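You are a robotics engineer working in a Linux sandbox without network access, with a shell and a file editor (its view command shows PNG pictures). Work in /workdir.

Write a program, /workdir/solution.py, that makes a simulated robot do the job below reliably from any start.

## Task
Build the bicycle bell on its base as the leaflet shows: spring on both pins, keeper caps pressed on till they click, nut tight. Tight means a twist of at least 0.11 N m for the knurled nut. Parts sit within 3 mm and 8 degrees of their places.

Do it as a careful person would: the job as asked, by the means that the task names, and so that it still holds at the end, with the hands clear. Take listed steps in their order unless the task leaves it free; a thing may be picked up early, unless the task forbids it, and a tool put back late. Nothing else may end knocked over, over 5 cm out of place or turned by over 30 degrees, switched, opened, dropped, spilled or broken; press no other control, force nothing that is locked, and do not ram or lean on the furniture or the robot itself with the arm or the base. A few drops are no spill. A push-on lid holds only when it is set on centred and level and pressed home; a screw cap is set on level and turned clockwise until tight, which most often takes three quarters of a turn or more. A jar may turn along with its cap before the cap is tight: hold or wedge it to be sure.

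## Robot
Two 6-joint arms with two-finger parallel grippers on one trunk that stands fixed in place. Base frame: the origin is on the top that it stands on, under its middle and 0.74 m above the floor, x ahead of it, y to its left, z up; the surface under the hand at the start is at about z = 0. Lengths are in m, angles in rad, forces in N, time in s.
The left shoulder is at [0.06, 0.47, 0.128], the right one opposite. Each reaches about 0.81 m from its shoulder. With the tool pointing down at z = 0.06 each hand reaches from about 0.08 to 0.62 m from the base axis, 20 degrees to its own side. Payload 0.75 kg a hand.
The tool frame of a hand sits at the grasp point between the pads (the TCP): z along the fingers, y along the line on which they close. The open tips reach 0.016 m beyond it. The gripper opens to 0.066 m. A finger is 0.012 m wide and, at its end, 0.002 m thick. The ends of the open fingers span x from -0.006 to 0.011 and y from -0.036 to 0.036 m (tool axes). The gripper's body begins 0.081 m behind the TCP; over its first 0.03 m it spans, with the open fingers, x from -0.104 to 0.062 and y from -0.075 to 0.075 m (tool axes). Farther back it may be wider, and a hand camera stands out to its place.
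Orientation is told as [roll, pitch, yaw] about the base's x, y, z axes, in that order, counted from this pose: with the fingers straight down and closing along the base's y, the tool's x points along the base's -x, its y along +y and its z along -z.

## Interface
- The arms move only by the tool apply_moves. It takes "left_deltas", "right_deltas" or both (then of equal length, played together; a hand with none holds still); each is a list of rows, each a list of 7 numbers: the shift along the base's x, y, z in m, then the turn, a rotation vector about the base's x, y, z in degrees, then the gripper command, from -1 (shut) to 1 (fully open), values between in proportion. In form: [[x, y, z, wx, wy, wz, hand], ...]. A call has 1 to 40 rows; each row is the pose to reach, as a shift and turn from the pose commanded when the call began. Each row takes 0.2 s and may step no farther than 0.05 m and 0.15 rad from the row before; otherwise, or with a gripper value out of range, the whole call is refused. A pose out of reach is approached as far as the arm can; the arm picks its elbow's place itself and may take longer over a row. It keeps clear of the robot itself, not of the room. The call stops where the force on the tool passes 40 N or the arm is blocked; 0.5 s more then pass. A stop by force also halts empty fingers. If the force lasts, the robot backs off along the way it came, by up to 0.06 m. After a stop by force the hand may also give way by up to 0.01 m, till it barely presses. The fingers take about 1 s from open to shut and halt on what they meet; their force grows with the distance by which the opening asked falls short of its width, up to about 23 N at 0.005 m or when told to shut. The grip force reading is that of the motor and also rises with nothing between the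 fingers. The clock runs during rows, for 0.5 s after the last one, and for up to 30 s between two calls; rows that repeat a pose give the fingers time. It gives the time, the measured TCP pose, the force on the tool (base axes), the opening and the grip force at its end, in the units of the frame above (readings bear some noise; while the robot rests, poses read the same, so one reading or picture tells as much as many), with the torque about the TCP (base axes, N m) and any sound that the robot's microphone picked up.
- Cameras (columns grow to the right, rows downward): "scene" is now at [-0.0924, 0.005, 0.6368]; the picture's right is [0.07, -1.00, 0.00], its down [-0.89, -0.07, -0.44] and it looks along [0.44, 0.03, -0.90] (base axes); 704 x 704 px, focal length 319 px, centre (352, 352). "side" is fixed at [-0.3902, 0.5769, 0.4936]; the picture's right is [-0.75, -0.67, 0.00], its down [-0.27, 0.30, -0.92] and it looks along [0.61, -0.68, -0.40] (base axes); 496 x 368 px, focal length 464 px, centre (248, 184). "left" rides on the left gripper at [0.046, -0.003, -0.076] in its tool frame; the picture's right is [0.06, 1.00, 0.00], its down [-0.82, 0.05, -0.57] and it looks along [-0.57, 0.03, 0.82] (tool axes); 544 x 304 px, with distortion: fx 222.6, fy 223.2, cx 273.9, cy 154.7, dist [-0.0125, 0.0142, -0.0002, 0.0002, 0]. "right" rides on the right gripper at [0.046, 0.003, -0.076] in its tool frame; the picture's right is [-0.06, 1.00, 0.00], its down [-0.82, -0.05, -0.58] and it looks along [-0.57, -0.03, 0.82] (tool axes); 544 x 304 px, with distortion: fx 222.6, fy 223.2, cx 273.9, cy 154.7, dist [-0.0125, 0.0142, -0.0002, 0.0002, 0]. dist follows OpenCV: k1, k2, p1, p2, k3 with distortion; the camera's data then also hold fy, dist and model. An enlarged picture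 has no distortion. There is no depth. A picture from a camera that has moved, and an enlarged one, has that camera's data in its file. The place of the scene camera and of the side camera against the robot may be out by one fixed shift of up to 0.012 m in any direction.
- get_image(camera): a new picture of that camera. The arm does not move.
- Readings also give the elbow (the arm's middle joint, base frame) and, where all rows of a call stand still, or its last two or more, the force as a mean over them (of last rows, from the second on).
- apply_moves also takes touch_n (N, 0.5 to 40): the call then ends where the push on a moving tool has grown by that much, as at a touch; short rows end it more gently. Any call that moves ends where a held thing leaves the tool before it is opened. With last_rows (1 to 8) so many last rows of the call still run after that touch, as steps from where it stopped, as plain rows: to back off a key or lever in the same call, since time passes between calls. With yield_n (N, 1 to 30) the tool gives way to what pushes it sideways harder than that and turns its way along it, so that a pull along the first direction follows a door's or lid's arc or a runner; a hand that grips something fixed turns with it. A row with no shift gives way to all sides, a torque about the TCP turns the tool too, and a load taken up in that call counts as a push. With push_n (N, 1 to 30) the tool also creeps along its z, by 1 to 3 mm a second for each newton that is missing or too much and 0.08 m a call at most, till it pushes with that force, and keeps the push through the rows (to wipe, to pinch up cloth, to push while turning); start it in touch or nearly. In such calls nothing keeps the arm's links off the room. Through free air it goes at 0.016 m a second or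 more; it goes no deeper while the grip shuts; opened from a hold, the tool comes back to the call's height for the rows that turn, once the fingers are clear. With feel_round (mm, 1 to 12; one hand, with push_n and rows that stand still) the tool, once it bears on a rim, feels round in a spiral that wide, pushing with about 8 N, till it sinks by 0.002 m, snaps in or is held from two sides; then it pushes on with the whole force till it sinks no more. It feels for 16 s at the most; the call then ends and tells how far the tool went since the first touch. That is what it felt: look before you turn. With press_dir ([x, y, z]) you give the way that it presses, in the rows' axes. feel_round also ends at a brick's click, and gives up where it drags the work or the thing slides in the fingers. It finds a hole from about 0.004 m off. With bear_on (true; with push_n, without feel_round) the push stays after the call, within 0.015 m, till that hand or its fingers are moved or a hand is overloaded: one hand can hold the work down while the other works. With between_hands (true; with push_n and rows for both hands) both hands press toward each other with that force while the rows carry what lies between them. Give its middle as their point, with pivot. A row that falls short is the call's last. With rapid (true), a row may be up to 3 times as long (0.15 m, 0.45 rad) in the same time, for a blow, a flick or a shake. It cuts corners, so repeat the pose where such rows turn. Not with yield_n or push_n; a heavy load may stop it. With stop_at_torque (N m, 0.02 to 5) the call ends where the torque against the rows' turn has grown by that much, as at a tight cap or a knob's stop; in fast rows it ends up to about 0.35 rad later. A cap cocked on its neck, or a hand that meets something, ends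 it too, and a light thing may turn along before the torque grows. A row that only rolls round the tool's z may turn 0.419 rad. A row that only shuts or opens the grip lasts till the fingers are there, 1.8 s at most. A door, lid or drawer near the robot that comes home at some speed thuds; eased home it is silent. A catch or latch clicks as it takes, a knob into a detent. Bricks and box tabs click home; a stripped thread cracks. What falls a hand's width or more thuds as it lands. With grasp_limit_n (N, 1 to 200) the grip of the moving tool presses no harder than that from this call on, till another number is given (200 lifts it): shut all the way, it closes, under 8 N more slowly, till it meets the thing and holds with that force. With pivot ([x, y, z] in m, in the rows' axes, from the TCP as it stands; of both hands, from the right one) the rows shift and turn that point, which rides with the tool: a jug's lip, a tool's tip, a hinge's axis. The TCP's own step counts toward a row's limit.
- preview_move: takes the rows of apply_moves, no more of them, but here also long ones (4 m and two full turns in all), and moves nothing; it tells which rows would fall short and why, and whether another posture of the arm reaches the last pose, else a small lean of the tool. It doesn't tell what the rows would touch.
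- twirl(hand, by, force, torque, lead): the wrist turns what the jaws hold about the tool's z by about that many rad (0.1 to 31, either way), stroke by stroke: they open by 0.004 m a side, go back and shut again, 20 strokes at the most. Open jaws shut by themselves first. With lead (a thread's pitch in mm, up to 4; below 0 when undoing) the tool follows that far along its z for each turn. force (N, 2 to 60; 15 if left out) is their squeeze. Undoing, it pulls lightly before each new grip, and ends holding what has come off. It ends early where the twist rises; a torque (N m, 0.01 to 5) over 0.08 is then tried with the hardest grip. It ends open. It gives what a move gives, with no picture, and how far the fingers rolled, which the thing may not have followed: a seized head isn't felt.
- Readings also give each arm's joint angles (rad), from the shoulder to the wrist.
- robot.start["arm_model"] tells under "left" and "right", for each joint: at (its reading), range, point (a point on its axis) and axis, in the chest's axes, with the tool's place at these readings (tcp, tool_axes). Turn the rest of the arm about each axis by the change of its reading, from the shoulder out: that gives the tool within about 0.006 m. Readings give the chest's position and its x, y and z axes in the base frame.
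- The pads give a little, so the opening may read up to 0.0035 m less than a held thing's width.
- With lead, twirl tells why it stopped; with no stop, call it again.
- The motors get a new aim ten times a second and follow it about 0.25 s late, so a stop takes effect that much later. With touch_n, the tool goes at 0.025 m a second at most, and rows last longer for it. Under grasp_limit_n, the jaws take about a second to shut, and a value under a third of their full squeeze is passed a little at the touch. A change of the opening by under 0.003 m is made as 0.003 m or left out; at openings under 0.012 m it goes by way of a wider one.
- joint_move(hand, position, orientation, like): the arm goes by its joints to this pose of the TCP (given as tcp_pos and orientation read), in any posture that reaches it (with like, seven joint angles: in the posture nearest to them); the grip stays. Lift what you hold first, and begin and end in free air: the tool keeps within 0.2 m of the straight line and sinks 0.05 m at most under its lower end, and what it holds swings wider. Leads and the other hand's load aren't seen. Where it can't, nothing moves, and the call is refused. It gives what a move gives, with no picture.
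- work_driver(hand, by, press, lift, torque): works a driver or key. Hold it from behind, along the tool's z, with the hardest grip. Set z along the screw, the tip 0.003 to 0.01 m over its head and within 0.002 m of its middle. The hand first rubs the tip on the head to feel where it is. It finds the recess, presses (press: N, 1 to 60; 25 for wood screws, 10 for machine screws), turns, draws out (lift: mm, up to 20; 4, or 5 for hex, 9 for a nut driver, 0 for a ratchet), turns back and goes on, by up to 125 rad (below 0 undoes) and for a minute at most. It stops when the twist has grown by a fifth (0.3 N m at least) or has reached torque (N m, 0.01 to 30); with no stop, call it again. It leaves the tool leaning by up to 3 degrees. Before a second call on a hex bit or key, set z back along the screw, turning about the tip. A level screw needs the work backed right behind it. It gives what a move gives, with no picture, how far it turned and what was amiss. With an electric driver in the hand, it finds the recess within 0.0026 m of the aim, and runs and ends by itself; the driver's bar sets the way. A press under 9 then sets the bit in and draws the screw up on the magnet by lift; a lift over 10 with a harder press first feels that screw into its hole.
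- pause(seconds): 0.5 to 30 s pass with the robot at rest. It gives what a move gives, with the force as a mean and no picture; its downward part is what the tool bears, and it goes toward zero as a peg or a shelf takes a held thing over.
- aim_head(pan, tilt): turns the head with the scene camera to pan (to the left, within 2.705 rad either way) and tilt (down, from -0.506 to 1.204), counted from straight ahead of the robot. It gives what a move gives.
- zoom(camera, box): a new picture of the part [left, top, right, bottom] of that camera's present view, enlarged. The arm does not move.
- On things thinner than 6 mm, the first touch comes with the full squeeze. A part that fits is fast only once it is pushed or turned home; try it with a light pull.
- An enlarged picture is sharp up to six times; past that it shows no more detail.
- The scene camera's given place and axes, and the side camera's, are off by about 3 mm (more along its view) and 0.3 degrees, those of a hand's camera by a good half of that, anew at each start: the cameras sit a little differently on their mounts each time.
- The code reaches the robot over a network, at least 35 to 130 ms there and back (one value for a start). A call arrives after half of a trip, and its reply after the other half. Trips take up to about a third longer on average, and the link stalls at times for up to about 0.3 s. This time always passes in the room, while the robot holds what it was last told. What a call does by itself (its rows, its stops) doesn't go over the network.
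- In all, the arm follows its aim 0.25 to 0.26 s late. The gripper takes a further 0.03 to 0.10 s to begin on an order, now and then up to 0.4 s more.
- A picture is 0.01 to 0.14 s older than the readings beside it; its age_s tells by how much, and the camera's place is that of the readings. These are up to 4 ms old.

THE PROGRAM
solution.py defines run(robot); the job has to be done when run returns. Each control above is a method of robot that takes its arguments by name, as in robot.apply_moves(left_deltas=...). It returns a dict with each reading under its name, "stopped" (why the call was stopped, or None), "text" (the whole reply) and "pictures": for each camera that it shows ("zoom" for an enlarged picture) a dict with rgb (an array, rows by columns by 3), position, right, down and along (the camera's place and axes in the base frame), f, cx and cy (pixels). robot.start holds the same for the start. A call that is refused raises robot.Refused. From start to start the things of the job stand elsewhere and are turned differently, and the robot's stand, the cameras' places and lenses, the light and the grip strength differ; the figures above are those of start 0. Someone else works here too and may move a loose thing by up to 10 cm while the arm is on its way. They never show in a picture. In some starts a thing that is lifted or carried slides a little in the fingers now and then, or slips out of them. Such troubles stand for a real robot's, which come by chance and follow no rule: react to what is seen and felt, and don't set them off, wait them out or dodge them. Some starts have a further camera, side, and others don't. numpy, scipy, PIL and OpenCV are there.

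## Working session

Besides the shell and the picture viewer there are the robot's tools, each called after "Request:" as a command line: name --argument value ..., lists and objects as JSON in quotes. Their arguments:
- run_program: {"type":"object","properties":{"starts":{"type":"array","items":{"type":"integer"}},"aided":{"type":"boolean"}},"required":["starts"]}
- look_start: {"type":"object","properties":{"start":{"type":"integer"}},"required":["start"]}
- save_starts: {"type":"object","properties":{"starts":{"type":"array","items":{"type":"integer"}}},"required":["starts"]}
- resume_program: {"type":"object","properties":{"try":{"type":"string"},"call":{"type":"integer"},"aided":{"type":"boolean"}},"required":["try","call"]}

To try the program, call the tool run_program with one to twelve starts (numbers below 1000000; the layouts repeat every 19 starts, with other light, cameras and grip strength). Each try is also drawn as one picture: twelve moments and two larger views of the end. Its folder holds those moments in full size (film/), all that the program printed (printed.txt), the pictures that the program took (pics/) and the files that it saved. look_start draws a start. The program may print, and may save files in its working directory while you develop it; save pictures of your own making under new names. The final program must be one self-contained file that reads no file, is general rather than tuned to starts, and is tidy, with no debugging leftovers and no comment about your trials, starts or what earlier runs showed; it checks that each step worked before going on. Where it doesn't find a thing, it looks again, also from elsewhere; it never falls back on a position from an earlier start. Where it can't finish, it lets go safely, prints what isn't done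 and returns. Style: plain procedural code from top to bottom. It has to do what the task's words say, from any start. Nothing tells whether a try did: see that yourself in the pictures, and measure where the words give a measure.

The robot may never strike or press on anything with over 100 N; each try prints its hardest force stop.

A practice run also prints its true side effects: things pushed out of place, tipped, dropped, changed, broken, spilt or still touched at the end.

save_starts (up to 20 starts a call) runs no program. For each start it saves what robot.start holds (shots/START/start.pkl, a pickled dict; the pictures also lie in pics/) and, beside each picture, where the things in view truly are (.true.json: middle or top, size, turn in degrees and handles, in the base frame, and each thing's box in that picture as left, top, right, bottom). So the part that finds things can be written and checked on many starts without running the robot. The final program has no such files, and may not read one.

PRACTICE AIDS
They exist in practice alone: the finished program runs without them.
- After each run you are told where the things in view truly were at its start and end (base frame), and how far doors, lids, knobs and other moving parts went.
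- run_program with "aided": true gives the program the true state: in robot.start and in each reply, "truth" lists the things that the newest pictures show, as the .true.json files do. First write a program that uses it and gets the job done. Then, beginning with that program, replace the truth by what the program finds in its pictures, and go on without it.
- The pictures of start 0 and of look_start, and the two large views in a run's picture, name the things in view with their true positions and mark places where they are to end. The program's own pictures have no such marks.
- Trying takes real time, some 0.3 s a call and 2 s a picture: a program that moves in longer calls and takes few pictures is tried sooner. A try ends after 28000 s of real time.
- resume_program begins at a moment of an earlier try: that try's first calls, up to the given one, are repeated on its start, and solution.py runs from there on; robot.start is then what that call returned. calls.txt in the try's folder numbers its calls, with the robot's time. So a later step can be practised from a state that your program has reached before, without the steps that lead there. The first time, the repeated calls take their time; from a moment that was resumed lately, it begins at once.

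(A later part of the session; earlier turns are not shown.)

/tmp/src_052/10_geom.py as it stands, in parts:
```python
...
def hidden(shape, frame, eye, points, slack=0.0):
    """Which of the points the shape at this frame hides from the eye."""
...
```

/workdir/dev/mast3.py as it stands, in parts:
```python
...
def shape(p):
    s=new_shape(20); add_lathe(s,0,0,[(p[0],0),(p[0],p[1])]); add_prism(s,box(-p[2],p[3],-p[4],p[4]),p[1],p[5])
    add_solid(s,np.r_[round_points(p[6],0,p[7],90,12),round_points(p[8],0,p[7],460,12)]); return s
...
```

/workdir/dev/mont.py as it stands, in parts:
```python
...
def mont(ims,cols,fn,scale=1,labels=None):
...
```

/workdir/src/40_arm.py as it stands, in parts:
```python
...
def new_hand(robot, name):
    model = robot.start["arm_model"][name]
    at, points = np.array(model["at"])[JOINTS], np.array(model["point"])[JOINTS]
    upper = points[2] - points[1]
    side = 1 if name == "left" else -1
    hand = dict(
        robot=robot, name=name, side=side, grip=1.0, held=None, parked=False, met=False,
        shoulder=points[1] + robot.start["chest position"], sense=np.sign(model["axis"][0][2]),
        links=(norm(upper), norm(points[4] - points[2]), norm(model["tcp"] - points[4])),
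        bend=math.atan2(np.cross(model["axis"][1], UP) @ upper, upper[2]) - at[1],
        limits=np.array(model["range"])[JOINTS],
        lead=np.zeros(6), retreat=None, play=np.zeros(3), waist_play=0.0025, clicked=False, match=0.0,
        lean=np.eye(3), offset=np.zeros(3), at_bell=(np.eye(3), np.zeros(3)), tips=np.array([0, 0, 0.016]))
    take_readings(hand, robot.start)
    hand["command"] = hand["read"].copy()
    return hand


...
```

Request:
run_program --starts '[141,124,125,126,127,128,129,130,131,132,133,134]'

```text
start 141: the program ran to its end; ended at 1420 s after 1262 calls; force stops 0; side effects: none; picture: runs/052_start141/film.png
truly, at the start (base frame, m): thumb lever middle [0.206, -0.214, 0.032], turned 86.0 degrees; return spring middle [0.205, -0.117, 0.025], turned 86.0 degrees; step gear middle [0.293, -0.227, 0.027], turned 86.0 degrees; bell rotor middle [0.312, -0.09, 0.027], turned 136.0 degrees; striker ring middle [0.239, 0.114, 0.025], turned 75.0 degrees; striker ring middle [0.253, 0.167, 0.025], turned 75.0 degrees; bell dome middle [0.343, 0.182, 0.018], turned -159.0 degrees; keeper cap middle [0.266, 0.215, 0.024], turned 75.0 degrees; keeper cap middle [0.278, 0.259, 0.024], turned 75.0 degrees; knurled nut middle [0.066, -0.037, 0.007], turned -174.0 degrees; dome board middle [0.204, 0.196, 0.013], turned 75.0 degrees; gear board middle [0.247, -0.169, 0.016], turned 86.0 degrees
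truly, at the end (base frame, m): thumb lever middle [0.139, -0.07, 0.087], turned 89.0 degrees; return spring middle [0.149, -0.04, 0.081], turned 86.0 degrees; step gear middle [0.109, -0.04, 0.082], turned 90.0 degrees; bell rotor middle [0.13, -0.04, 0.091], turned 87.0 degrees; bell dome middle [0.13, -0.04, 0.106], turned 9.0 degrees; keeper cap middle [0.131, -0.019, 0.1], turned 42.0 degrees; keeper cap middle [0.129, -0.06, 0.1], turned -162.0 degrees; knurled nut middle [0.13, -0.04, 0.13], turned 66.0 degrees; dome board middle [0.204, 0.196, 0.013], turned 75.0 degrees; gear board middle [0.273, -0.133, 0.016], turned 85.0 degrees
Trouble with the nut: it lay too near the mast
Trouble with the nut: it lay too near the mast
Trouble with the rotor: it was not at its place
Trouble with the rotor: it was not at its place
The bell is built.

start 124: the program ran to its end; ended at 1168 s after 1045 calls; force stops 0; side effects: none; picture: runs/052_start124/film.png
truly, at the start (base frame, m): thumb lever middle [0.206, 0.221, 0.032], turned -91.0 degrees; return spring middle [0.21, 0.124, 0.025], turned -91.0 degrees; step gear middle [0.118, 0.231, 0.027], turned -91.0 degrees; bell rotor middle [0.143, -0.084, 0.013], turned -92.0 degrees; striker ring middle [0.223, -0.127, 0.025], turned -74.0 degrees; striker ring middle [0.238, -0.18, 0.025], turned -74.0 degrees; bell dome middle [0.188, -0.311, 0.018], turned -26.0 degrees; keeper cap middle [0.252, -0.228, 0.024], turned -74.0 degrees; keeper cap middle [0.264, -0.271, 0.024], turned -74.0 degrees; knurled nut middle [0.305, -0.258, 0.021], turned 52.0 degrees; dome board middle [0.295, -0.179, 0.013], turned -74.0 degrees; gear board middle [0.166, 0.175, 0.016], turned -91.0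 degrees; leaflet middle [0.615, 0.006, 0.133], turned -104.0 degrees
truly, at the end (base frame, m): thumb lever middle [0.261, 0.071, 0.087], turned -92.0 degrees; return spring middle [0.251, 0.039, 0.081], turned 86.0 degrees; step gear middle [0.291, 0.04, 0.082], turned -89.0 degrees; bell rotor middle [0.27, 0.04, 0.091], turned -90.0 degrees; striker ring middle [0.27, 0.061, 0.093], turned 31.0 degrees; striker ring middle [0.27, 0.019, 0.093], turned 152.0 degrees; bell dome middle [0.27, 0.04, 0.106], turned 156.0 degrees; keeper cap middle [0.27, 0.061, 0.1], turned 166.0 degrees; keeper cap middle [0.27, 0.019, 0.1], turned 169.0 degrees; knurled nut middle [0.27, 0.04, 0.13], turned -67.0 degrees; dome board middle [0.295, -0.179, 0.013], turned -74.0 degrees; gear board middle [0.168, 0.173, 0.016], turned -92.0 degrees
The bell is built.

start 125: the program ran to its end; ended at 1876 s after 1597 calls; force stops 0; side effects: none; picture: runs/052_start125/film.png
truly, at the start (base frame, m): thumb lever middle [0.226, 0.254, 0.032], turned -76.0 degrees; return spring middle [0.256, 0.161, 0.025], turned -76.0 degrees; step gear middle [0.138, 0.239, 0.027], turned -76.0 degrees; bell rotor middle [0.392, 0.085, 0.013], turned -22.0 degrees; striker ring middle [0.233, -0.105, 0.025], turned -77.0 degrees; striker ring middle [0.246, -0.159, 0.025], turned -77.0 degrees; bell dome middle [0.355, -0.198, 0.032], turned 57.0 degrees; keeper cap middle [0.257, -0.207, 0.024], turned -77.0 degrees; keeper cap middle [0.267, -0.251, 0.024], turned -77.0 degrees; knurled nut middle [0.26, -0.317, 0.007], turned -36.0 degrees; dome board middle [0.303, -0.161, 0.013], turned -77.0 degrees; gear board middle [0.2, 0.198, 0.016], turned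 -76.0 degrees; leaflet middle [0.648, -0.009, 0.133], turned -95.0 degrees
truly, at the end (base frame, m): thumb lever middle [0.311, 0.12, 0.087], turned -90.0 degrees; return spring middle [0.302, 0.09, 0.081], turned 87.0 degrees; step gear middle [0.341, 0.09, 0.082], turned -90.0 degrees; bell rotor middle [0.32, 0.09, 0.091], turned 89.0 degrees; striker ring middle [0.32, 0.068, 0.093], turned -76.0 degrees; striker ring middle [0.32, 0.111, 0.093], turned 157.0 degrees; bell dome middle [0.32, 0.09, 0.106], turned -73.0 degrees; keeper cap middle [0.32, 0.069, 0.1], turned 154.0 degrees; keeper cap middle [0.32, 0.111, 0.1], turned 116.0 degrees; knurled nut middle [0.32, 0.09, 0.13], turned -118.0 degrees; gear board middle [0.201, 0.198, 0.016], turned -76.0 degrees; dome board middle [0.303, -0.161, 0.013], turned -77.0 degrees
Trouble with the spring: stopped in row 15 (left hand): the held thing left the tool; the commanded pose is now the measured one
Trouble with the spring: it does not go onto its pin
Trouble with the spring: stopped in row 11 (left hand): the held thing left the tool; the commanded pose is now the measured one
Trouble with the spring: the fingers did not get down to it
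Trouble with the spring: the fingers did not get down to it
The bell is built.

start 126: the program ran to its end; ended at 1068 s after 1027 calls; force stops 0; side effects: none; picture: runs/052_start126/film.png
truly, at the start (base frame, m): thumb lever middle [0.359, 0.171, 0.032], turned -129.0 degrees; return spring middle [0.303, 0.091, 0.025], turned -129.0 degrees; step gear middle [0.295, 0.233, 0.027], turned -129.0 degrees; bell rotor middle [0.213, -0.084, 0.013], turned -10.0 degrees; striker ring middle [0.15, -0.198, 0.025], turned -98.0 degrees; striker ring middle [0.142, -0.253, 0.025], turned -98.0 degrees; bell dome middle [0.296, -0.203, 0.027], turned -61.0 degrees; keeper cap middle [0.135, -0.302, 0.024], turned -98.0 degrees; keeper cap middle [0.129, -0.347, 0.024], turned -98.0 degrees; knurled nut middle [0.057, -0.221, 0.008], turned 39.0 degrees; gear board middle [0.3, 0.159, 0.016], turned -129.0 degrees; dome board middle [0.195, -0.275, 0.013], turned -98.0 degrees; leaflet middle [0.62, -0.027, 0.133], turned -93.0 degrees
truly, at the end (base frame, m): thumb lever middle [0.261, 0.02, 0.087], turned -87.0 degrees; return spring middle [0.252, -0.012, 0.081], turned -96.0 degrees; step gear middle [0.291, -0.01, 0.082], turned -90.0 degrees; bell rotor middle [0.27, -0.01, 0.091], turned 91.0 degrees; striker ring middle [0.27, -0.031, 0.093], turned -105.0 degrees; striker ring middle [0.269, 0.01, 0.093], turned 142.0 degrees; bell dome middle [0.27, -0.01, 0.106], turned -127.0 degrees; keeper cap middle [0.27, -0.031, 0.1], turned -42.0 degrees; keeper cap middle [0.269, 0.011, 0.1], turned 103.0 degrees; knurled nut middle [0.27, -0.01, 0.13], turned -151.0 degrees; dome board middle [0.195, -0.275, 0.013], turned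 -98.0 degrees; gear board middle [0.299, 0.158, 0.016], turned -129.0 degrees
The bell is built.

start 127: the program ran to its end; ended at 1025 s after 1009 calls; force stops 0; side effects: none; picture: runs/052_start127/film.png
truly, at the start (base frame, m): thumb lever middle [0.291, 0.326, 0.032], turned -73.0 degrees; return spring middle [0.326, 0.235, 0.025], turned -73.0 degrees; step gear middle [0.204, 0.307, 0.027], turned -73.0 degrees; bell rotor middle [0.312, 0.038, 0.013], turned 13.0 degrees; striker ring middle [0.172, -0.151, 0.025], turned -106.0 degrees; striker ring middle [0.157, -0.204, 0.025], turned -106.0 degrees; bell dome middle [0.085, -0.141, 0.018], turned -3.0 degrees; keeper cap middle [0.143, -0.252, 0.024], turned -106.0 degrees; keeper cap middle [0.131, -0.295, 0.024], turned -106.0 degrees; knurled nut middle [0.348, -0.022, 0.007], turned 128.0 degrees; dome board middle [0.206, -0.233, 0.013], turned -106.0 degrees; gear board middle [0.268, 0.269, 0.016], turned -73.0 degrees; leaflet middle [0.558, 0.01, 0.133], turned -105.0 degrees
truly, at the end (base frame, m): thumb lever middle [0.211, 0.071, 0.087], turned -90.0 degrees; return spring middle [0.202, 0.04, 0.081], turned -94.0 degrees; step gear middle [0.24, 0.04, 0.082], turned -91.0 degrees; bell rotor middle [0.22, 0.04, 0.091], turned 90.0 degrees; striker ring middle [0.22, 0.019, 0.093], turned 87.0 degrees; striker ring middle [0.22, 0.06, 0.093], turned 90.0 degrees; bell dome middle [0.22, 0.04, 0.106], turned -152.0 degrees; keeper cap middle [0.22, 0.019, 0.1], turned -91.0 degrees; keeper cap middle [0.22, 0.061, 0.1], turned 86.0 degrees; knurled nut middle [0.22, 0.04, 0.13], turned 26.0 degrees; gear board middle [0.268, 0.269, 0.016],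 turned -73.0 degrees; dome board middle [0.206, -0.233, 0.013], turned -106.0 degrees; stock pack middle [0.622, -0.52, 0.03], turned -98.0 degrees
Trouble with the nut: stopped in row 1 (left hand): the held thing left the tool; the commanded pose is now the measured one
The bell is built.

start 128: the program ran to its end; ended at 1057 s after 966 calls; force stops 0; side effects: none; picture: runs/052_start128/film.png
truly, at the start (base frame, m): thumb lever middle [0.242, 0.199, 0.032], turned -54.0 degrees; return spring middle [0.304, 0.124, 0.025], turned -54.0 degrees; step gear middle [0.166, 0.154, 0.027], turned -54.0 degrees; bell rotor middle [0.204, -0.074, 0.013], turned 73.0 degrees; striker ring middle [0.206, -0.219, 0.025], turned -72.0 degrees; striker ring middle [0.223, -0.271, 0.025], turned -72.0 degrees; bell dome middle [0.378, -0.109, 0.021], turned -115.0 degrees; keeper cap middle [0.239, -0.319, 0.024], turned -72.0 degrees; keeper cap middle [0.253, -0.362, 0.024], turned -72.0 degrees; knurled nut middle [0.242, -0.427, 0.007], turned 101.0 degrees; dome board middle [0.28, -0.268, 0.013], turned -72.0 degrees; gear board middle [0.238, 0.139, 0.016], turned -54.0 degrees; leaflet middle [0.575, -0.08, 0.133], turned -97.0 degrees
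truly, at the end (base frame, m): thumb lever middle [0.311, 0.02, 0.087], turned -89.0 degrees; return spring middle [0.302, -0.011, 0.081], turned 85.0 degrees; step gear middle [0.341, -0.01, 0.082], turned -90.0 degrees; bell rotor middle [0.32, -0.01, 0.091], turned 92.0 degrees; striker ring middle [0.32, -0.031, 0.093], turned -19.0 degrees; striker ring middle [0.319, 0.011, 0.093], turned 138.0 degrees; bell dome middle [0.32, -0.01, 0.106], turned 145.0 degrees; keeper cap middle [0.321, -0.031, 0.1], turned 0.0 degrees; keeper cap middle [0.319, 0.01, 0.1], turned 119.0 degrees; knurled nut middle [0.32, -0.01, 0.13], turned -161.0 degrees; dome board middle [0.28, -0.268, 0.013], turned -72.0 degrees; gear board middle [0.238, 0.138, 0.016], turned -54.0 degrees
The bell is built.

start 129: the program ran to its end; ended at 1009 s after 951 calls; force stops 0; side effects: none; picture: runs/052_start129/film.png
truly, at the start (base frame, m): thumb lever middle [0.382, 0.352, 0.032], turned -90.0 degrees; return spring middle [0.388, 0.255, 0.025], turned -90.0 degrees; step gear middle [0.294, 0.36, 0.027], turned -90.0 degrees; bell rotor middle [0.198, 0.298, 0.013], turned 67.0 degrees; striker ring middle [0.137, -0.14, 0.025], turned -68.0 degrees; striker ring middle [0.158, -0.191, 0.025], turned -68.0 degrees; bell dome middle [0.284, -0.313, 0.018], turned 30.0 degrees; keeper cap middle [0.177, -0.237, 0.024], turned -68.0 degrees; keeper cap middle [0.194, -0.279, 0.024], turned -68.0 degrees; knurled nut middle [0.345, -0.034, 0.007], turned 125.0 degrees; gear board middle [0.344, 0.305, 0.016], turned -90.0 degrees; dome board middle [0.215, -0.184, 0.013], turned -68.0 degrees; leaflet middle [0.61, 0.091, 0.133], turned -100.0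 degrees
truly, at the end (base frame, m): thumb lever middle [0.311, 0.12, 0.087], turned -89.0 degrees; return spring middle [0.302, 0.089, 0.081], turned -95.0 degrees; step gear middle [0.341, 0.09, 0.082], turned -90.0 degrees; bell rotor middle [0.32, 0.09, 0.091], turned -92.0 degrees; striker ring middle [0.32, 0.111, 0.093], turned 113.0 degrees; striker ring middle [0.319, 0.07, 0.093], turned 133.0 degrees; bell dome middle [0.32, 0.089, 0.106], turned -131.0 degrees; keeper cap middle [0.321, 0.111, 0.1], turned 137.0 degrees; keeper cap middle [0.319, 0.069, 0.1], turned 151.0 degrees; knurled nut middle [0.32, 0.09, 0.13], turned -147.0 degrees; gear board middle [0.343, 0.304, 0.016], turned -90.0 degrees; dome board middle [0.215, -0.184, 0.013], turned -68.0 degrees
The bell is built.

start 130: the program ran to its end; ended at 1088 s after 1022 calls; force stops 0; side effects: none; picture: runs/052_start130/film.png
truly, at the start (base frame, m): thumb lever middle [0.246, 0.211, 0.032], turned -73.0 degrees; return spring middle [0.281, 0.12, 0.025], turned -73.0 degrees; step gear middle [0.159, 0.193, 0.027], turned -73.0 degrees; bell rotor middle [0.135, -0.067, 0.013], turned 154.0 degrees; striker ring middle [0.208, -0.17, 0.025], turned -78.0 degrees; striker ring middle [0.22, -0.224, 0.025], turned -78.0 degrees; bell dome middle [0.082, -0.146, 0.018], turned -90.0 degrees; keeper cap middle [0.231, -0.273, 0.024], turned -78.0 degrees; keeper cap middle [0.24, -0.317, 0.024], turned -78.0 degrees; knurled nut middle [0.187, -0.408, 0.007], turned 100.0 degrees; dome board middle [0.277, -0.227, 0.013], turned -78.0 degrees; gear board middle [0.223, 0.155, 0.016], turned -73.0 degrees; leaflet middle [0.551, -0.099, 0.133],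 turned -77.0 degrees
truly, at the end (base frame, m): thumb lever middle [0.211, 0.021, 0.087], turned -91.0 degrees; return spring middle [0.202, -0.011, 0.081], turned -94.0 degrees; step gear middle [0.24, -0.01, 0.082], turned -89.0 degrees; bell rotor middle [0.22, -0.01, 0.091], turned -92.0 degrees; striker ring middle [0.219, -0.031, 0.093], turned -77.0 degrees; striker ring middle [0.22, 0.011, 0.093], turned -80.0 degrees; bell dome middle [0.22, -0.011, 0.106], turned -150.0 degrees; keeper cap middle [0.219, -0.031, 0.1], turned -50.0 degrees; keeper cap middle [0.221, 0.011, 0.1], turned -50.0 degrees; knurled nut middle [0.22, -0.01, 0.13], turned 135.0 degrees; dome board middle [0.277, -0.227, 0.013], turned -78.0 degrees; gear board middle [0.223, 0.155, 0.016], turned -73.0 degrees; stock pack middle [0.622, -0.57, 0.03], turned -98.0 degrees
Trouble with the nut: stopped in row 1 (left hand): the held thing left the tool; the commanded pose is now the measured one
The bell is built.

start 131: the program ran to its end; ended at 1338 s after 1158 calls; force stops 0; side effects: none; picture: runs/052_start131/film.png
truly, at the start (base frame, m): thumb lever middle [0.272, 0.23, 0.032], turned -105.0 degrees; step gear middle [0.189, 0.259, 0.027], turned -105.0 degrees; bell rotor middle [0.363, 0.435, 0.013], turned -142.0 degrees; striker ring middle [0.207, -0.06, 0.025], turned -107.0 degrees; striker ring middle [0.19, -0.112, 0.025], turned -107.0 degrees; bell dome middle [0.073, -0.224, 0.018], turned -124.0 degrees; knurled nut middle [0.353, 0.023, 0.013], turned 37.0 degrees; dome board middle [0.238, -0.143, 0.013], turned -107.0 degrees; gear board middle [0.224, 0.194, 0.016], turned -105.0 degrees; leaflet middle [0.568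, 0.165, 0.133], turned -109.0 degrees
truly, at the end (base frame, m): thumb lever middle [0.311, 0.121, 0.087], turned -91.0 degrees; step gear middle [0.34, 0.09, 0.082], turned -89.0 degrees; bell rotor middle [0.32, 0.09, 0.091], turned 89.0 degrees; bell dome middle [0.32, 0.09, 0.106], turned 47.0 degrees; knurled nut middle [0.32, 0.09, 0.13], turned 34.0 degrees; gear board middle [0.224, 0.194, 0.016], turned -105.0 degrees; dome board middle [0.238, -0.143, 0.013], turned -107.0 degrees
Trouble with the nut: the fingers did not get down to it
Trouble with the nut: it was not at its place
The bell is built.

start 132: the program ran to its end; ended at 1025 s after 948 calls; force stops 0; side effects: none; picture: runs/052_start132/film.png
truly, at the start (base frame, m): thumb lever middle [0.269, 0.217, 0.032], turned -118.0 degrees; return spring middle [0.23, 0.127, 0.025], turned -118.0 degrees; step gear middle [0.195, 0.265, 0.027], turned -118.0 degrees; bell rotor middle [0.141, -0.071, 0.013], turned -170.0 degrees; striker ring middle [0.062, -0.16, 0.025], turned -100.0 degrees; striker ring middle [0.052, -0.214, 0.025], turned -100.0 degrees; bell dome middle [0.247, -0.11, 0.018], turned 92.0 degrees; keeper cap middle [0.043, -0.264, 0.024], turned -100.0 degrees; keeper cap middle [0.035, -0.308, 0.024], turned -100.0 degrees; knurled nut middle [0.153, -0.338, 0.021], turned -91.0 degrees; leaflet middle [0.496, 0.025, 0.133], turned -96.0 degrees; gear board middle [0.213, 0.193, 0.016], turned -118.0 degrees; dome board middle [0.103, -0.239, 0.013], turned -100.0 degrees
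truly, at the end (base frame, m): thumb lever middle [0.161, 0.071, 0.087], turned -91.0 degrees; return spring middle [0.151, 0.039, 0.081], turned 86.0 degrees; step gear middle [0.19, 0.04, 0.082], turned -89.0 degrees; bell rotor middle [0.17, 0.04, 0.091], turned -92.0 degrees; striker ring middle [0.17, 0.019, 0.093], turned -112.0 degrees; striker ring middle [0.17, 0.061, 0.093], turned 38.0 degrees; bell dome middle [0.169, 0.04, 0.106], turned -101.0 degrees; keeper cap middle [0.169, 0.019, 0.1], turned -13.0 degrees; keeper cap middle [0.171, 0.061, 0.1], turned 34.0 degrees; knurled nut middle [0.17, 0.04, 0.13], turned 108.0 degrees; dome board middle [0.103, -0.239, 0.013], turned -100.0 degrees; gear board middle [0.214, 0.192, 0.016], turned -118.0 degrees; stock pack middle [0.572, -0.52, 0.03], turned -98.0 degrees
The bell is built.

start 133: the program ran to its end; ended at 1015 s after 977 calls; force stops 0; side effects: none; picture: runs/052_start133/film.png
truly, at the start (base frame, m): thumb lever middle [0.169, 0.236, 0.032], turned -110.0 degrees; return spring middle [0.142, 0.142, 0.025], turned -110.0 degrees; step gear middle [0.088, 0.273, 0.027], turned -110.0 degrees; bell rotor middle [0.1, -0.017, 0.013], turned -52.0 degrees; striker ring middle [0.156, -0.121, 0.025], turned -83.0 degrees; striker ring middle [0.162, -0.176, 0.025], turned -83.0 degrees; bell dome middle [0.323, 0.123, 0.018], turned -9.0 degrees; keeper cap middle [0.168, -0.225, 0.024], turned -83.0 degrees; keeper cap middle [0.174, -0.27, 0.024], turned -83.0 degrees; knurled nut middle [0.376, -0.183, 0.007], turned 66.0 degrees; gear board middle [0.117, 0.204, 0.016], turned -110.0 degrees; leaflet middle [0.525, -0.019, 0.133], turned -82.0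 degrees; dome board middle [0.219, -0.184, 0.013], turned -83.0 degrees; stock pack middle [0.622, -0.47, 0.03], turned -98.0 degrees
truly, at the end (base frame, m): thumb lever middle [0.211, 0.121, 0.087], turned -92.0 degrees; step gear middle [0.24, 0.09, 0.082], turned -90.0 degrees; bell rotor middle [0.22, 0.09, 0.091], turned -90.0 degrees; striker ring middle [0.22, 0.111, 0.093], turned 106.0 degrees; striker ring middle [0.22, 0.069, 0.093], turned 58.0 degrees; bell dome middle [0.22, 0.09, 0.106], turned 114.0 degrees; keeper cap middle [0.22, 0.111, 0.1], turned 124.0 degrees; keeper cap middle [0.22, 0.069, 0.1], turned 85.0 degrees; knurled nut middle [0.22, 0.09, 0.13], turned 28.0 degrees; dome board middle [0.219, -0.184, 0.013], turned -83.0 degrees; gear board middle [0.117, 0.204, 0.016], turned -110.0 degrees; stock pack middle [0.622, -0.47, 0.03], turned -98.0 degrees
The bell is built.

start 134: the program ran to its end; ended at 1188 s after 1047 calls; force stops 0; side effects: none; picture: runs/052_start134/film.png
truly, at the start (base frame, m): thumb lever middle [0.282, 0.262, 0.032], turned -93.0 degrees; return spring middle [0.283, 0.164, 0.025], turned -93.0 degrees; step gear middle [0.194, 0.275, 0.027], turned -93.0 degrees; bell rotor middle [0.346, 0.164, 0.014], turned 32.0 degrees; striker ring middle [0.224, -0.167, 0.025], turned -93.0 degrees; striker ring middle [0.222, -0.222, 0.025], turned -93.0 degrees; bell dome middle [0.377, 0.04, 0.021], turned -176.0 degrees; keeper cap middle [0.22, -0.272, 0.024], turned -93.0 degrees; keeper cap middle [0.218, -0.317, 0.024], turned -93.0 degrees; knurled nut middle [0.241, -0.015, 0.007], turned 176.0 degrees; gear board middle [0.241, 0.217, 0.016], turned -93.0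 degrees; dome board middle [0.276, -0.24, 0.013], turned -93.0 degrees; leaflet middle [0.615, 0.144, 0.133], turned -81.0 degrees
truly, at the end (base frame, m): thumb lever middle [0.311, 0.07, 0.087], turned -90.0 degrees; return spring middle [0.301, 0.04, 0.081], turned 85.0 degrees; step gear middle [0.34, 0.04, 0.082], turned -89.0 degrees; bell rotor middle [0.32, 0.04, 0.091], turned -90.0 degrees; striker ring middle [0.32, 0.061, 0.093], turned 140.0 degrees; bell dome middle [0.321, 0.04, 0.106], turned -83.0 degrees; knurled nut middle [0.32, 0.04, 0.13], turned 174.0 degrees; dome board middle [0.276, -0.239, 0.013], turned -93.0 degrees; gear board middle [0.24, 0.218, 0.016], turned -93.0 degrees
The bell is built.
```

```bash
cd /workdir; cmp solution.py dev/final_052.py && echo same; cmp solution.py runs/052_start131/solution.py && echo same_as_run; for s in 131 133 134 141; do echo $s; ls runs/052_start$s/pics | grep png | tail -45 | tr '\n' ' '; echo; done; cat dev/mont.py
```

```text
same
same_as_run
131
803_zoom.png 804_zoom.png 812_zoom.png 813_zoom.png 829_zoom.png 830_zoom.png 831_zoom.png 834_zoom.png 835_zoom.png 836_zoom.png 840_zoom.png 841_zoom.png 844_zoom.png 845_zoom.png 870_zoom.png 874_zoom.png 875_zoom.png 879_zoom.png 884_zoom.png 891_zoom.png 898_zoom.png 902_zoom.png 919_zoom.png 926_zoom.png 944_zoom.png 947_scene.png 948_zoom.png 949_zoom.png 950_zoom.png 951_zoom.png 952_zoom.png 953_zoom.png 957_zoom.png 958_zoom.png 959_zoom.png 960_zoom.png 961_zoom.png 962_zoom.png 967_zoom.png 968_zoom.png 973_zoom.png 974_zoom.png 980_zoom.png 988_zoom.png 996_zoom.png 
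133
823_zoom.png 827_zoom.png 828_zoom.png 831_zoom.png 832_zoom.png 839_zoom.png 844_zoom.png 850_zoom.png 858_zoom.png 884_zoom.png 885_zoom.png 890_zoom.png 891_zoom.png 897_zoom.png 903_zoom.png 909_zoom.png 915_zoom.png 917_zoom.png 918_zoom.png 919_zoom.png 922_zoom.png 923_zoom.png 924_zoom.png 929_zoom.png 930_zoom.png 931_zoom.png 948_zoom.png 949_zoom.png 950_zoom.png 957_zoom.png 958_zoom.png 959_zoom.png 964_zoom.png 965_zoom.png 971_zoom.png 972_zoom.png 981_zoom.png 983_zoom.png 984_zoom.png 988_zoom.png 991_zoom.png 992_zoom.png 996_zoom.png 998_zoom.png 999_zoom.png 
134
799_zoom.png 800_zoom.png 816_zoom.png 817_zoom.png 818_zoom.png 821_zoom.png 822_zoom.png 823_zoom.png 826_zoom.png 827_zoom.png 830_zoom.png 831_zoom.png 843_zoom.png 846_zoom.png 847_zoom.png 850_zoom.png 860_zoom.png 878_zoom.png 883_zoom.png 886_zoom.png 887_zoom.png 896_zoom.png 904_zoom.png 925_zoom.png 928_zoom.png 929_zoom.png 936_zoom.png 940_zoom.png 948_zoom.png 956_zoom.png 958_zoom.png 959_zoom.png 960_zoom.png 965_zoom.png 966_zoom.png 967_zoom.png 972_zoom.png 973_zoom.png 974_zoom.png 985_zoom.png 986_zoom.png 987_zoom.png 993_zoom.png 994_zoom.png 995_zoom.png 
141
837_zoom.png 838_zoom.png 839_zoom.png 840_zoom.png 843_zoom.png 850_zoom.png 855_zoom.png 861_zoom.png 867_zoom.png 869_zoom.png 870_zoom.png 871_zoom.png 872_zoom.png 879_zoom.png 880_zoom.png 881_zoom.png 886_zoom.png 887_zoom.png 895_zoom.png 896_zoom.png 904_zoom.png 905_zoom.png 906_zoom.png 907_zoom.png 911_zoom.png 912_zoom.png 920_zoom.png 939_zoom.png 940_zoom.png 941_zoom.png 942_zoom.png 945_zoom.png 951_zoom.png 956_zoom.png 964_zoom.png 970_zoom.png 972_zoom.png 973_zoom.png 974_zoom.png 975_zoom.png 981_zoom.png 982_zoom.png 983_zoom.png 988_zoom.png 989_zoom.png 
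import numpy as np, cv2
def mont(ims,cols,fn,scale=1,labels=None):
    ims=[cv2.resize(i,None,fx=scale,fy=scale,interpolation=cv2.INTER_CUBIC if scale>1 else cv2.INTER_AREA) if scale!=1 else i.copy() for i in ims]
    h=max(i.shape[0] for i in ims);w=max(i.shape[1] for i in ims);rows=-(-len(ims)//cols)
    W=np.zeros((rows*h,cols*w,3),np.uint8)
    for k,i in enumerate(ims):
        i=np.ascontiguousarray(i)
        if labels: cv2.putText(i,str(labels[k]),(3,14),0,.45,(0,255,0),1,cv2.LINE_AA)
        W[k//cols*h:k//cols*h+i.shape[0],k%cols*w:k%cols*w+i.shape[1]]=i
    cv2.imwrite(fn,W[...,::-1])
```

View /workdir/runs/052_start131/film.png

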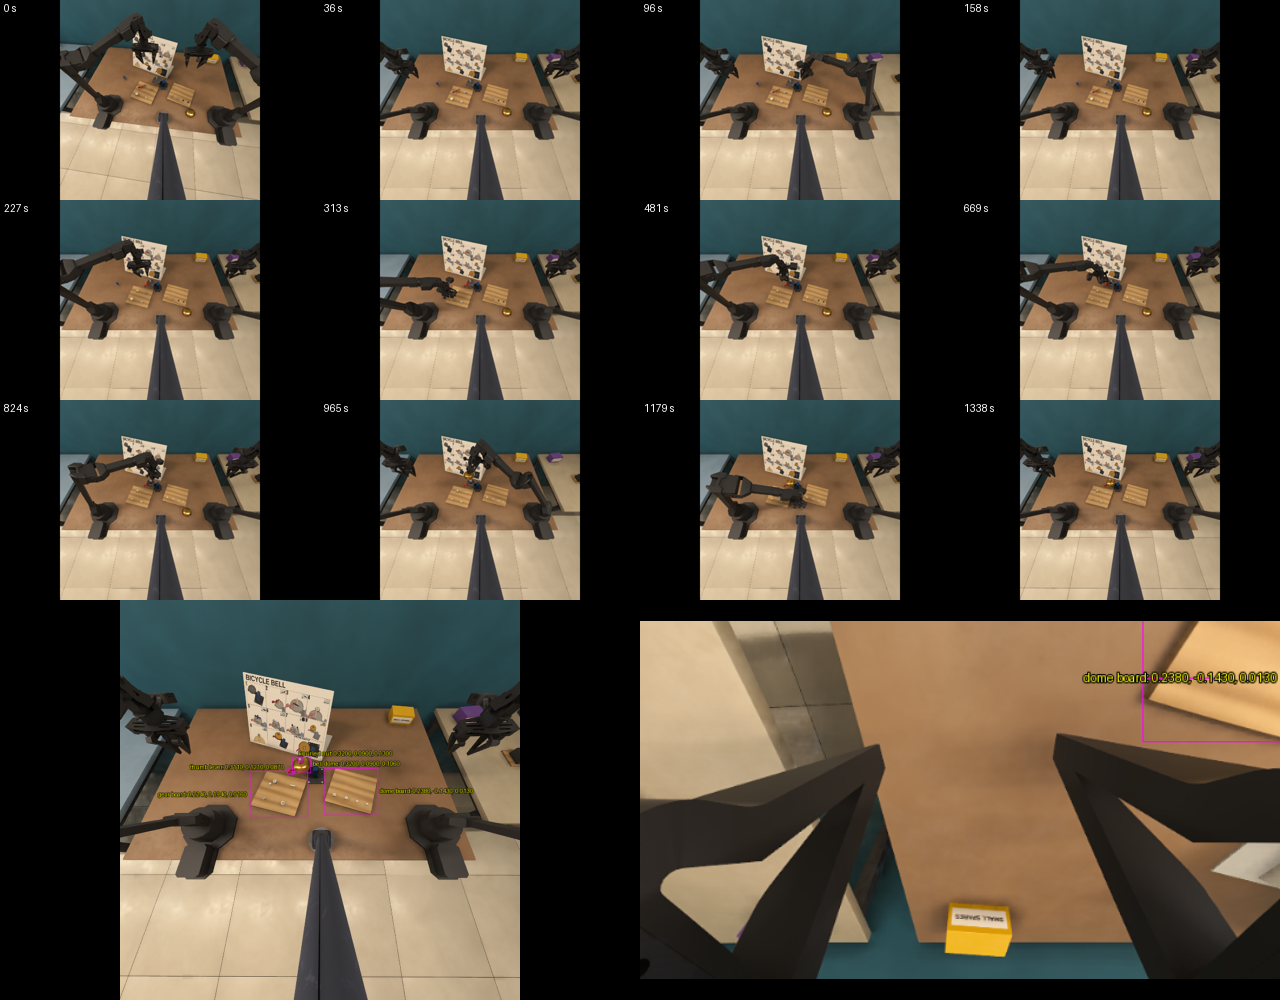

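```bash
cd /workdir; python - <<'E'
import sys,glob,re,json,cv2,numpy as np
sys.path.insert(0,'dev')
from mont import mont
bells={131:(.32,.09),133:(.22,.09),134:(.32,.04),141:(.13,-.04)}
ims,labels=[],[]
for s,b in bells.items():
    fs=sorted(glob.glob(f'runs/052_start{s}/pics/*_zoom.png'),key=lambda f:int(re.findall(r'(\d+)_zoom',f)[0]))
    good=[]
    for f in fs:
        c=json.load(open(f.replace('.png','.json'))); p=np.array([*b,.09])-np.array(c['position'])
        z=p@np.array(c['along'])
        if not .05<z<.26: continue
        u=c['cx']+c['f']*(p@np.array(c['right']))/z; v=c['cy']+c['f']*(p@np.array(c['down']))/z
        im=cv2.imread(f)[...,::-1]; h,w=im.shape[:2]; r=int(c['f']*.055/z)
        if not(.2*w<u<.8*w and .15*h<v<.85*h): continue
        crop=cv2.getRectSubPix(np.ascontiguousarray(im),(2*r,2*r),(float(u),float(v))); crop=cv2.resize(crop,(300,300),interpolation=cv2.INTER_AREA)
        hsv=cv2.cvtColor(crop,cv2.COLOR_RGB2HSV); gold=((hsv[...,0]>14)&(hsv[...,0]<32)&(hsv[...,1]>170))[70:230,70:230].mean()
        good.append((int(re.findall(r'(\d+)_zoom',f)[0]),gold,crop))
    late=[i for i,g in enumerate(good) if g[1]>.15 and g[0]>600]
    k=late[0] if late else len(good)
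    print(s,[(g[0],round(g[1],2)) for g in good[max(0,k-14):k+3]])
    for g in good[k-8:k:2]+good[-1:]:
        ims.append(g[2]); labels.append(f'{s}:{g[0]}')
mont(ims,5,'/tmp/hidden.png',labels=labels)
E
```

```text
131 [(798, np.float64(0.0)), (802, np.float64(0.0)), (803, np.float64(0.0)), (804, np.float64(0.0)), (812, np.float64(0.0)), (813, np.float64(0.0)), (829, np.float64(0.0)), (830, np.float64(0.0)), (831, np.float64(0.0)), (834, np.float64(0.0)), (835, np.float64(0.0)), (844, np.float64(0.0)), (845, np.float64(0.0)), (870, np.float64(0.0)), (902, np.float64(0.82)), (919, np.float64(0.67)), (926, np.float64(0.66))]
133 [(697, np.float64(0.0)), (698, np.float64(0.0)), (699, np.float64(0.0)), (705, np.float64(0.0)), (706, np.float64(0.0)), (734, np.float64(0.0)), (735, np.float64(0.0)), (736, np.float64(0.0)), (740, np.float64(0.0)), (741, np.float64(0.0)), (750, np.float64(0.0)), (751, np.float64(0.0)), (760, np.float64(0.0)), (763, np.float64(0.0)), (792, np.float64(0.89)), (800, np.float64(0.84)), (805, np.float64(0.8))]
134 [(789, np.float64(0.0)), (790, np.float64(0.0)), (799, np.float64(0.0)), (800, np.float64(0.0)), (816, np.float64(0.0)), (817, np.float64(0.0)), (818, np.float64(0.0)), (821, np.float64(0.0)), (822, np.float64(0.0)), (826, np.float64(0.0)), (830, np.float64(0.04)), (831, np.float64(0.04)), (843, np.float64(0.02)), (846, np.float64(0.0)), (886, np.float64(0.88)), (887, np.float64(0.88)), (959, np.float64(0.85))]
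141 [(1048, np.float64(0.0)), (1052, np.float64(0.0)), (1053, np.float64(0.0)), (1054, np.float64(0.0)), (1061, np.float64(0.0)), (1062, np.float64(0.0)), (1078, np.float64(0.0)), (1079, np.float64(0.0)), (1080, np.float64(0.0)), (1083, np.float64(0.0)), (1084, np.float64(0.0)), (1093, np.float64(0.0)), (1094, np.float64(0.0)), (1103, np.float64(0.0)), (1136, np.float64(0.76)), (1143, np.float64(0.72)), (1153, np.float64(0.7))]
```

View /tmp/hidden.png

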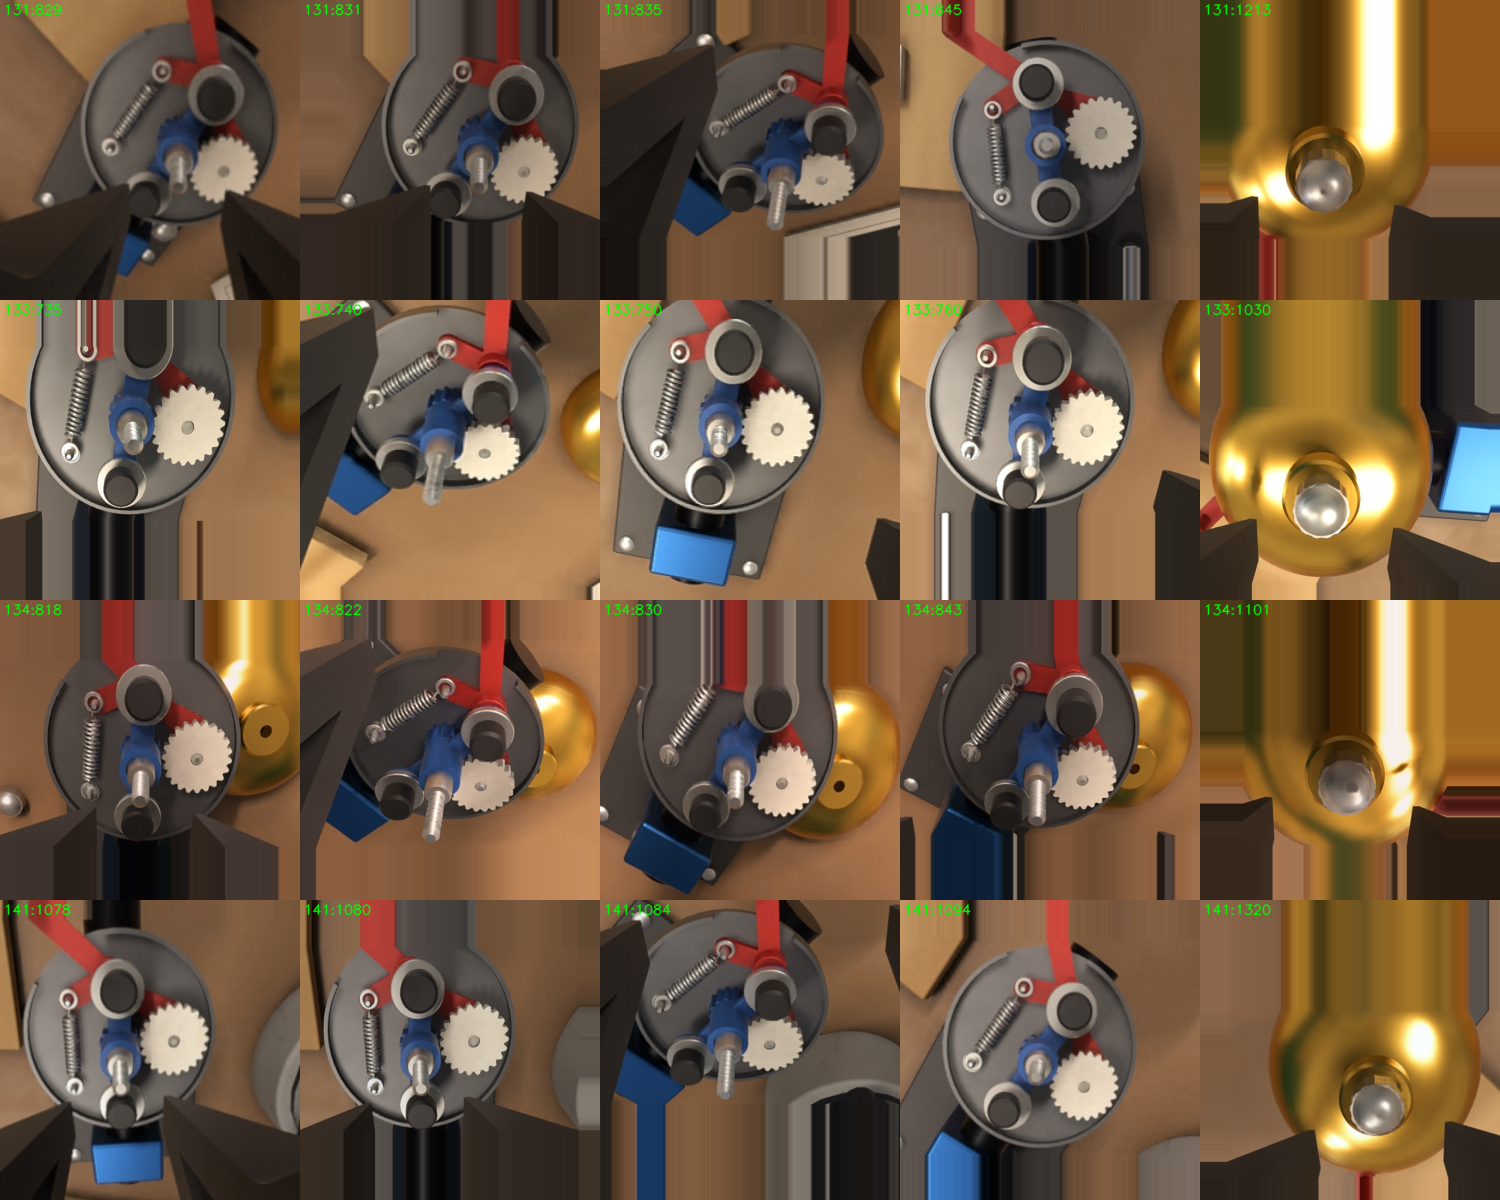

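```bash
cd /workdir; grep -n "^import\|^from" solution.py; grep -nE "open\(|exec\(|pickle|truth|trace|imwrite|DEBUG|TODO" solution.py; grep -niE "trial|earlier run|start [0-9]|layout" solution.py; grep -n "print(" solution.py; cmp solution.py dev/final_052.py && echo "final = validated build"
```

```text
8:import itertools
9:import math
11:import cv2
12:import numpy as np
13:from scipy.spatial import ConvexHull
14:from scipy.spatial.transform import Rotation
2571:            print("Looking at the bell again:", mishap)
2763:            print("Trouble with the %s: %s" % (what, mishap))
2798:    print("Not done: " + ", ".join(undone) if undone else "The bell is built.")
final = validated build
```

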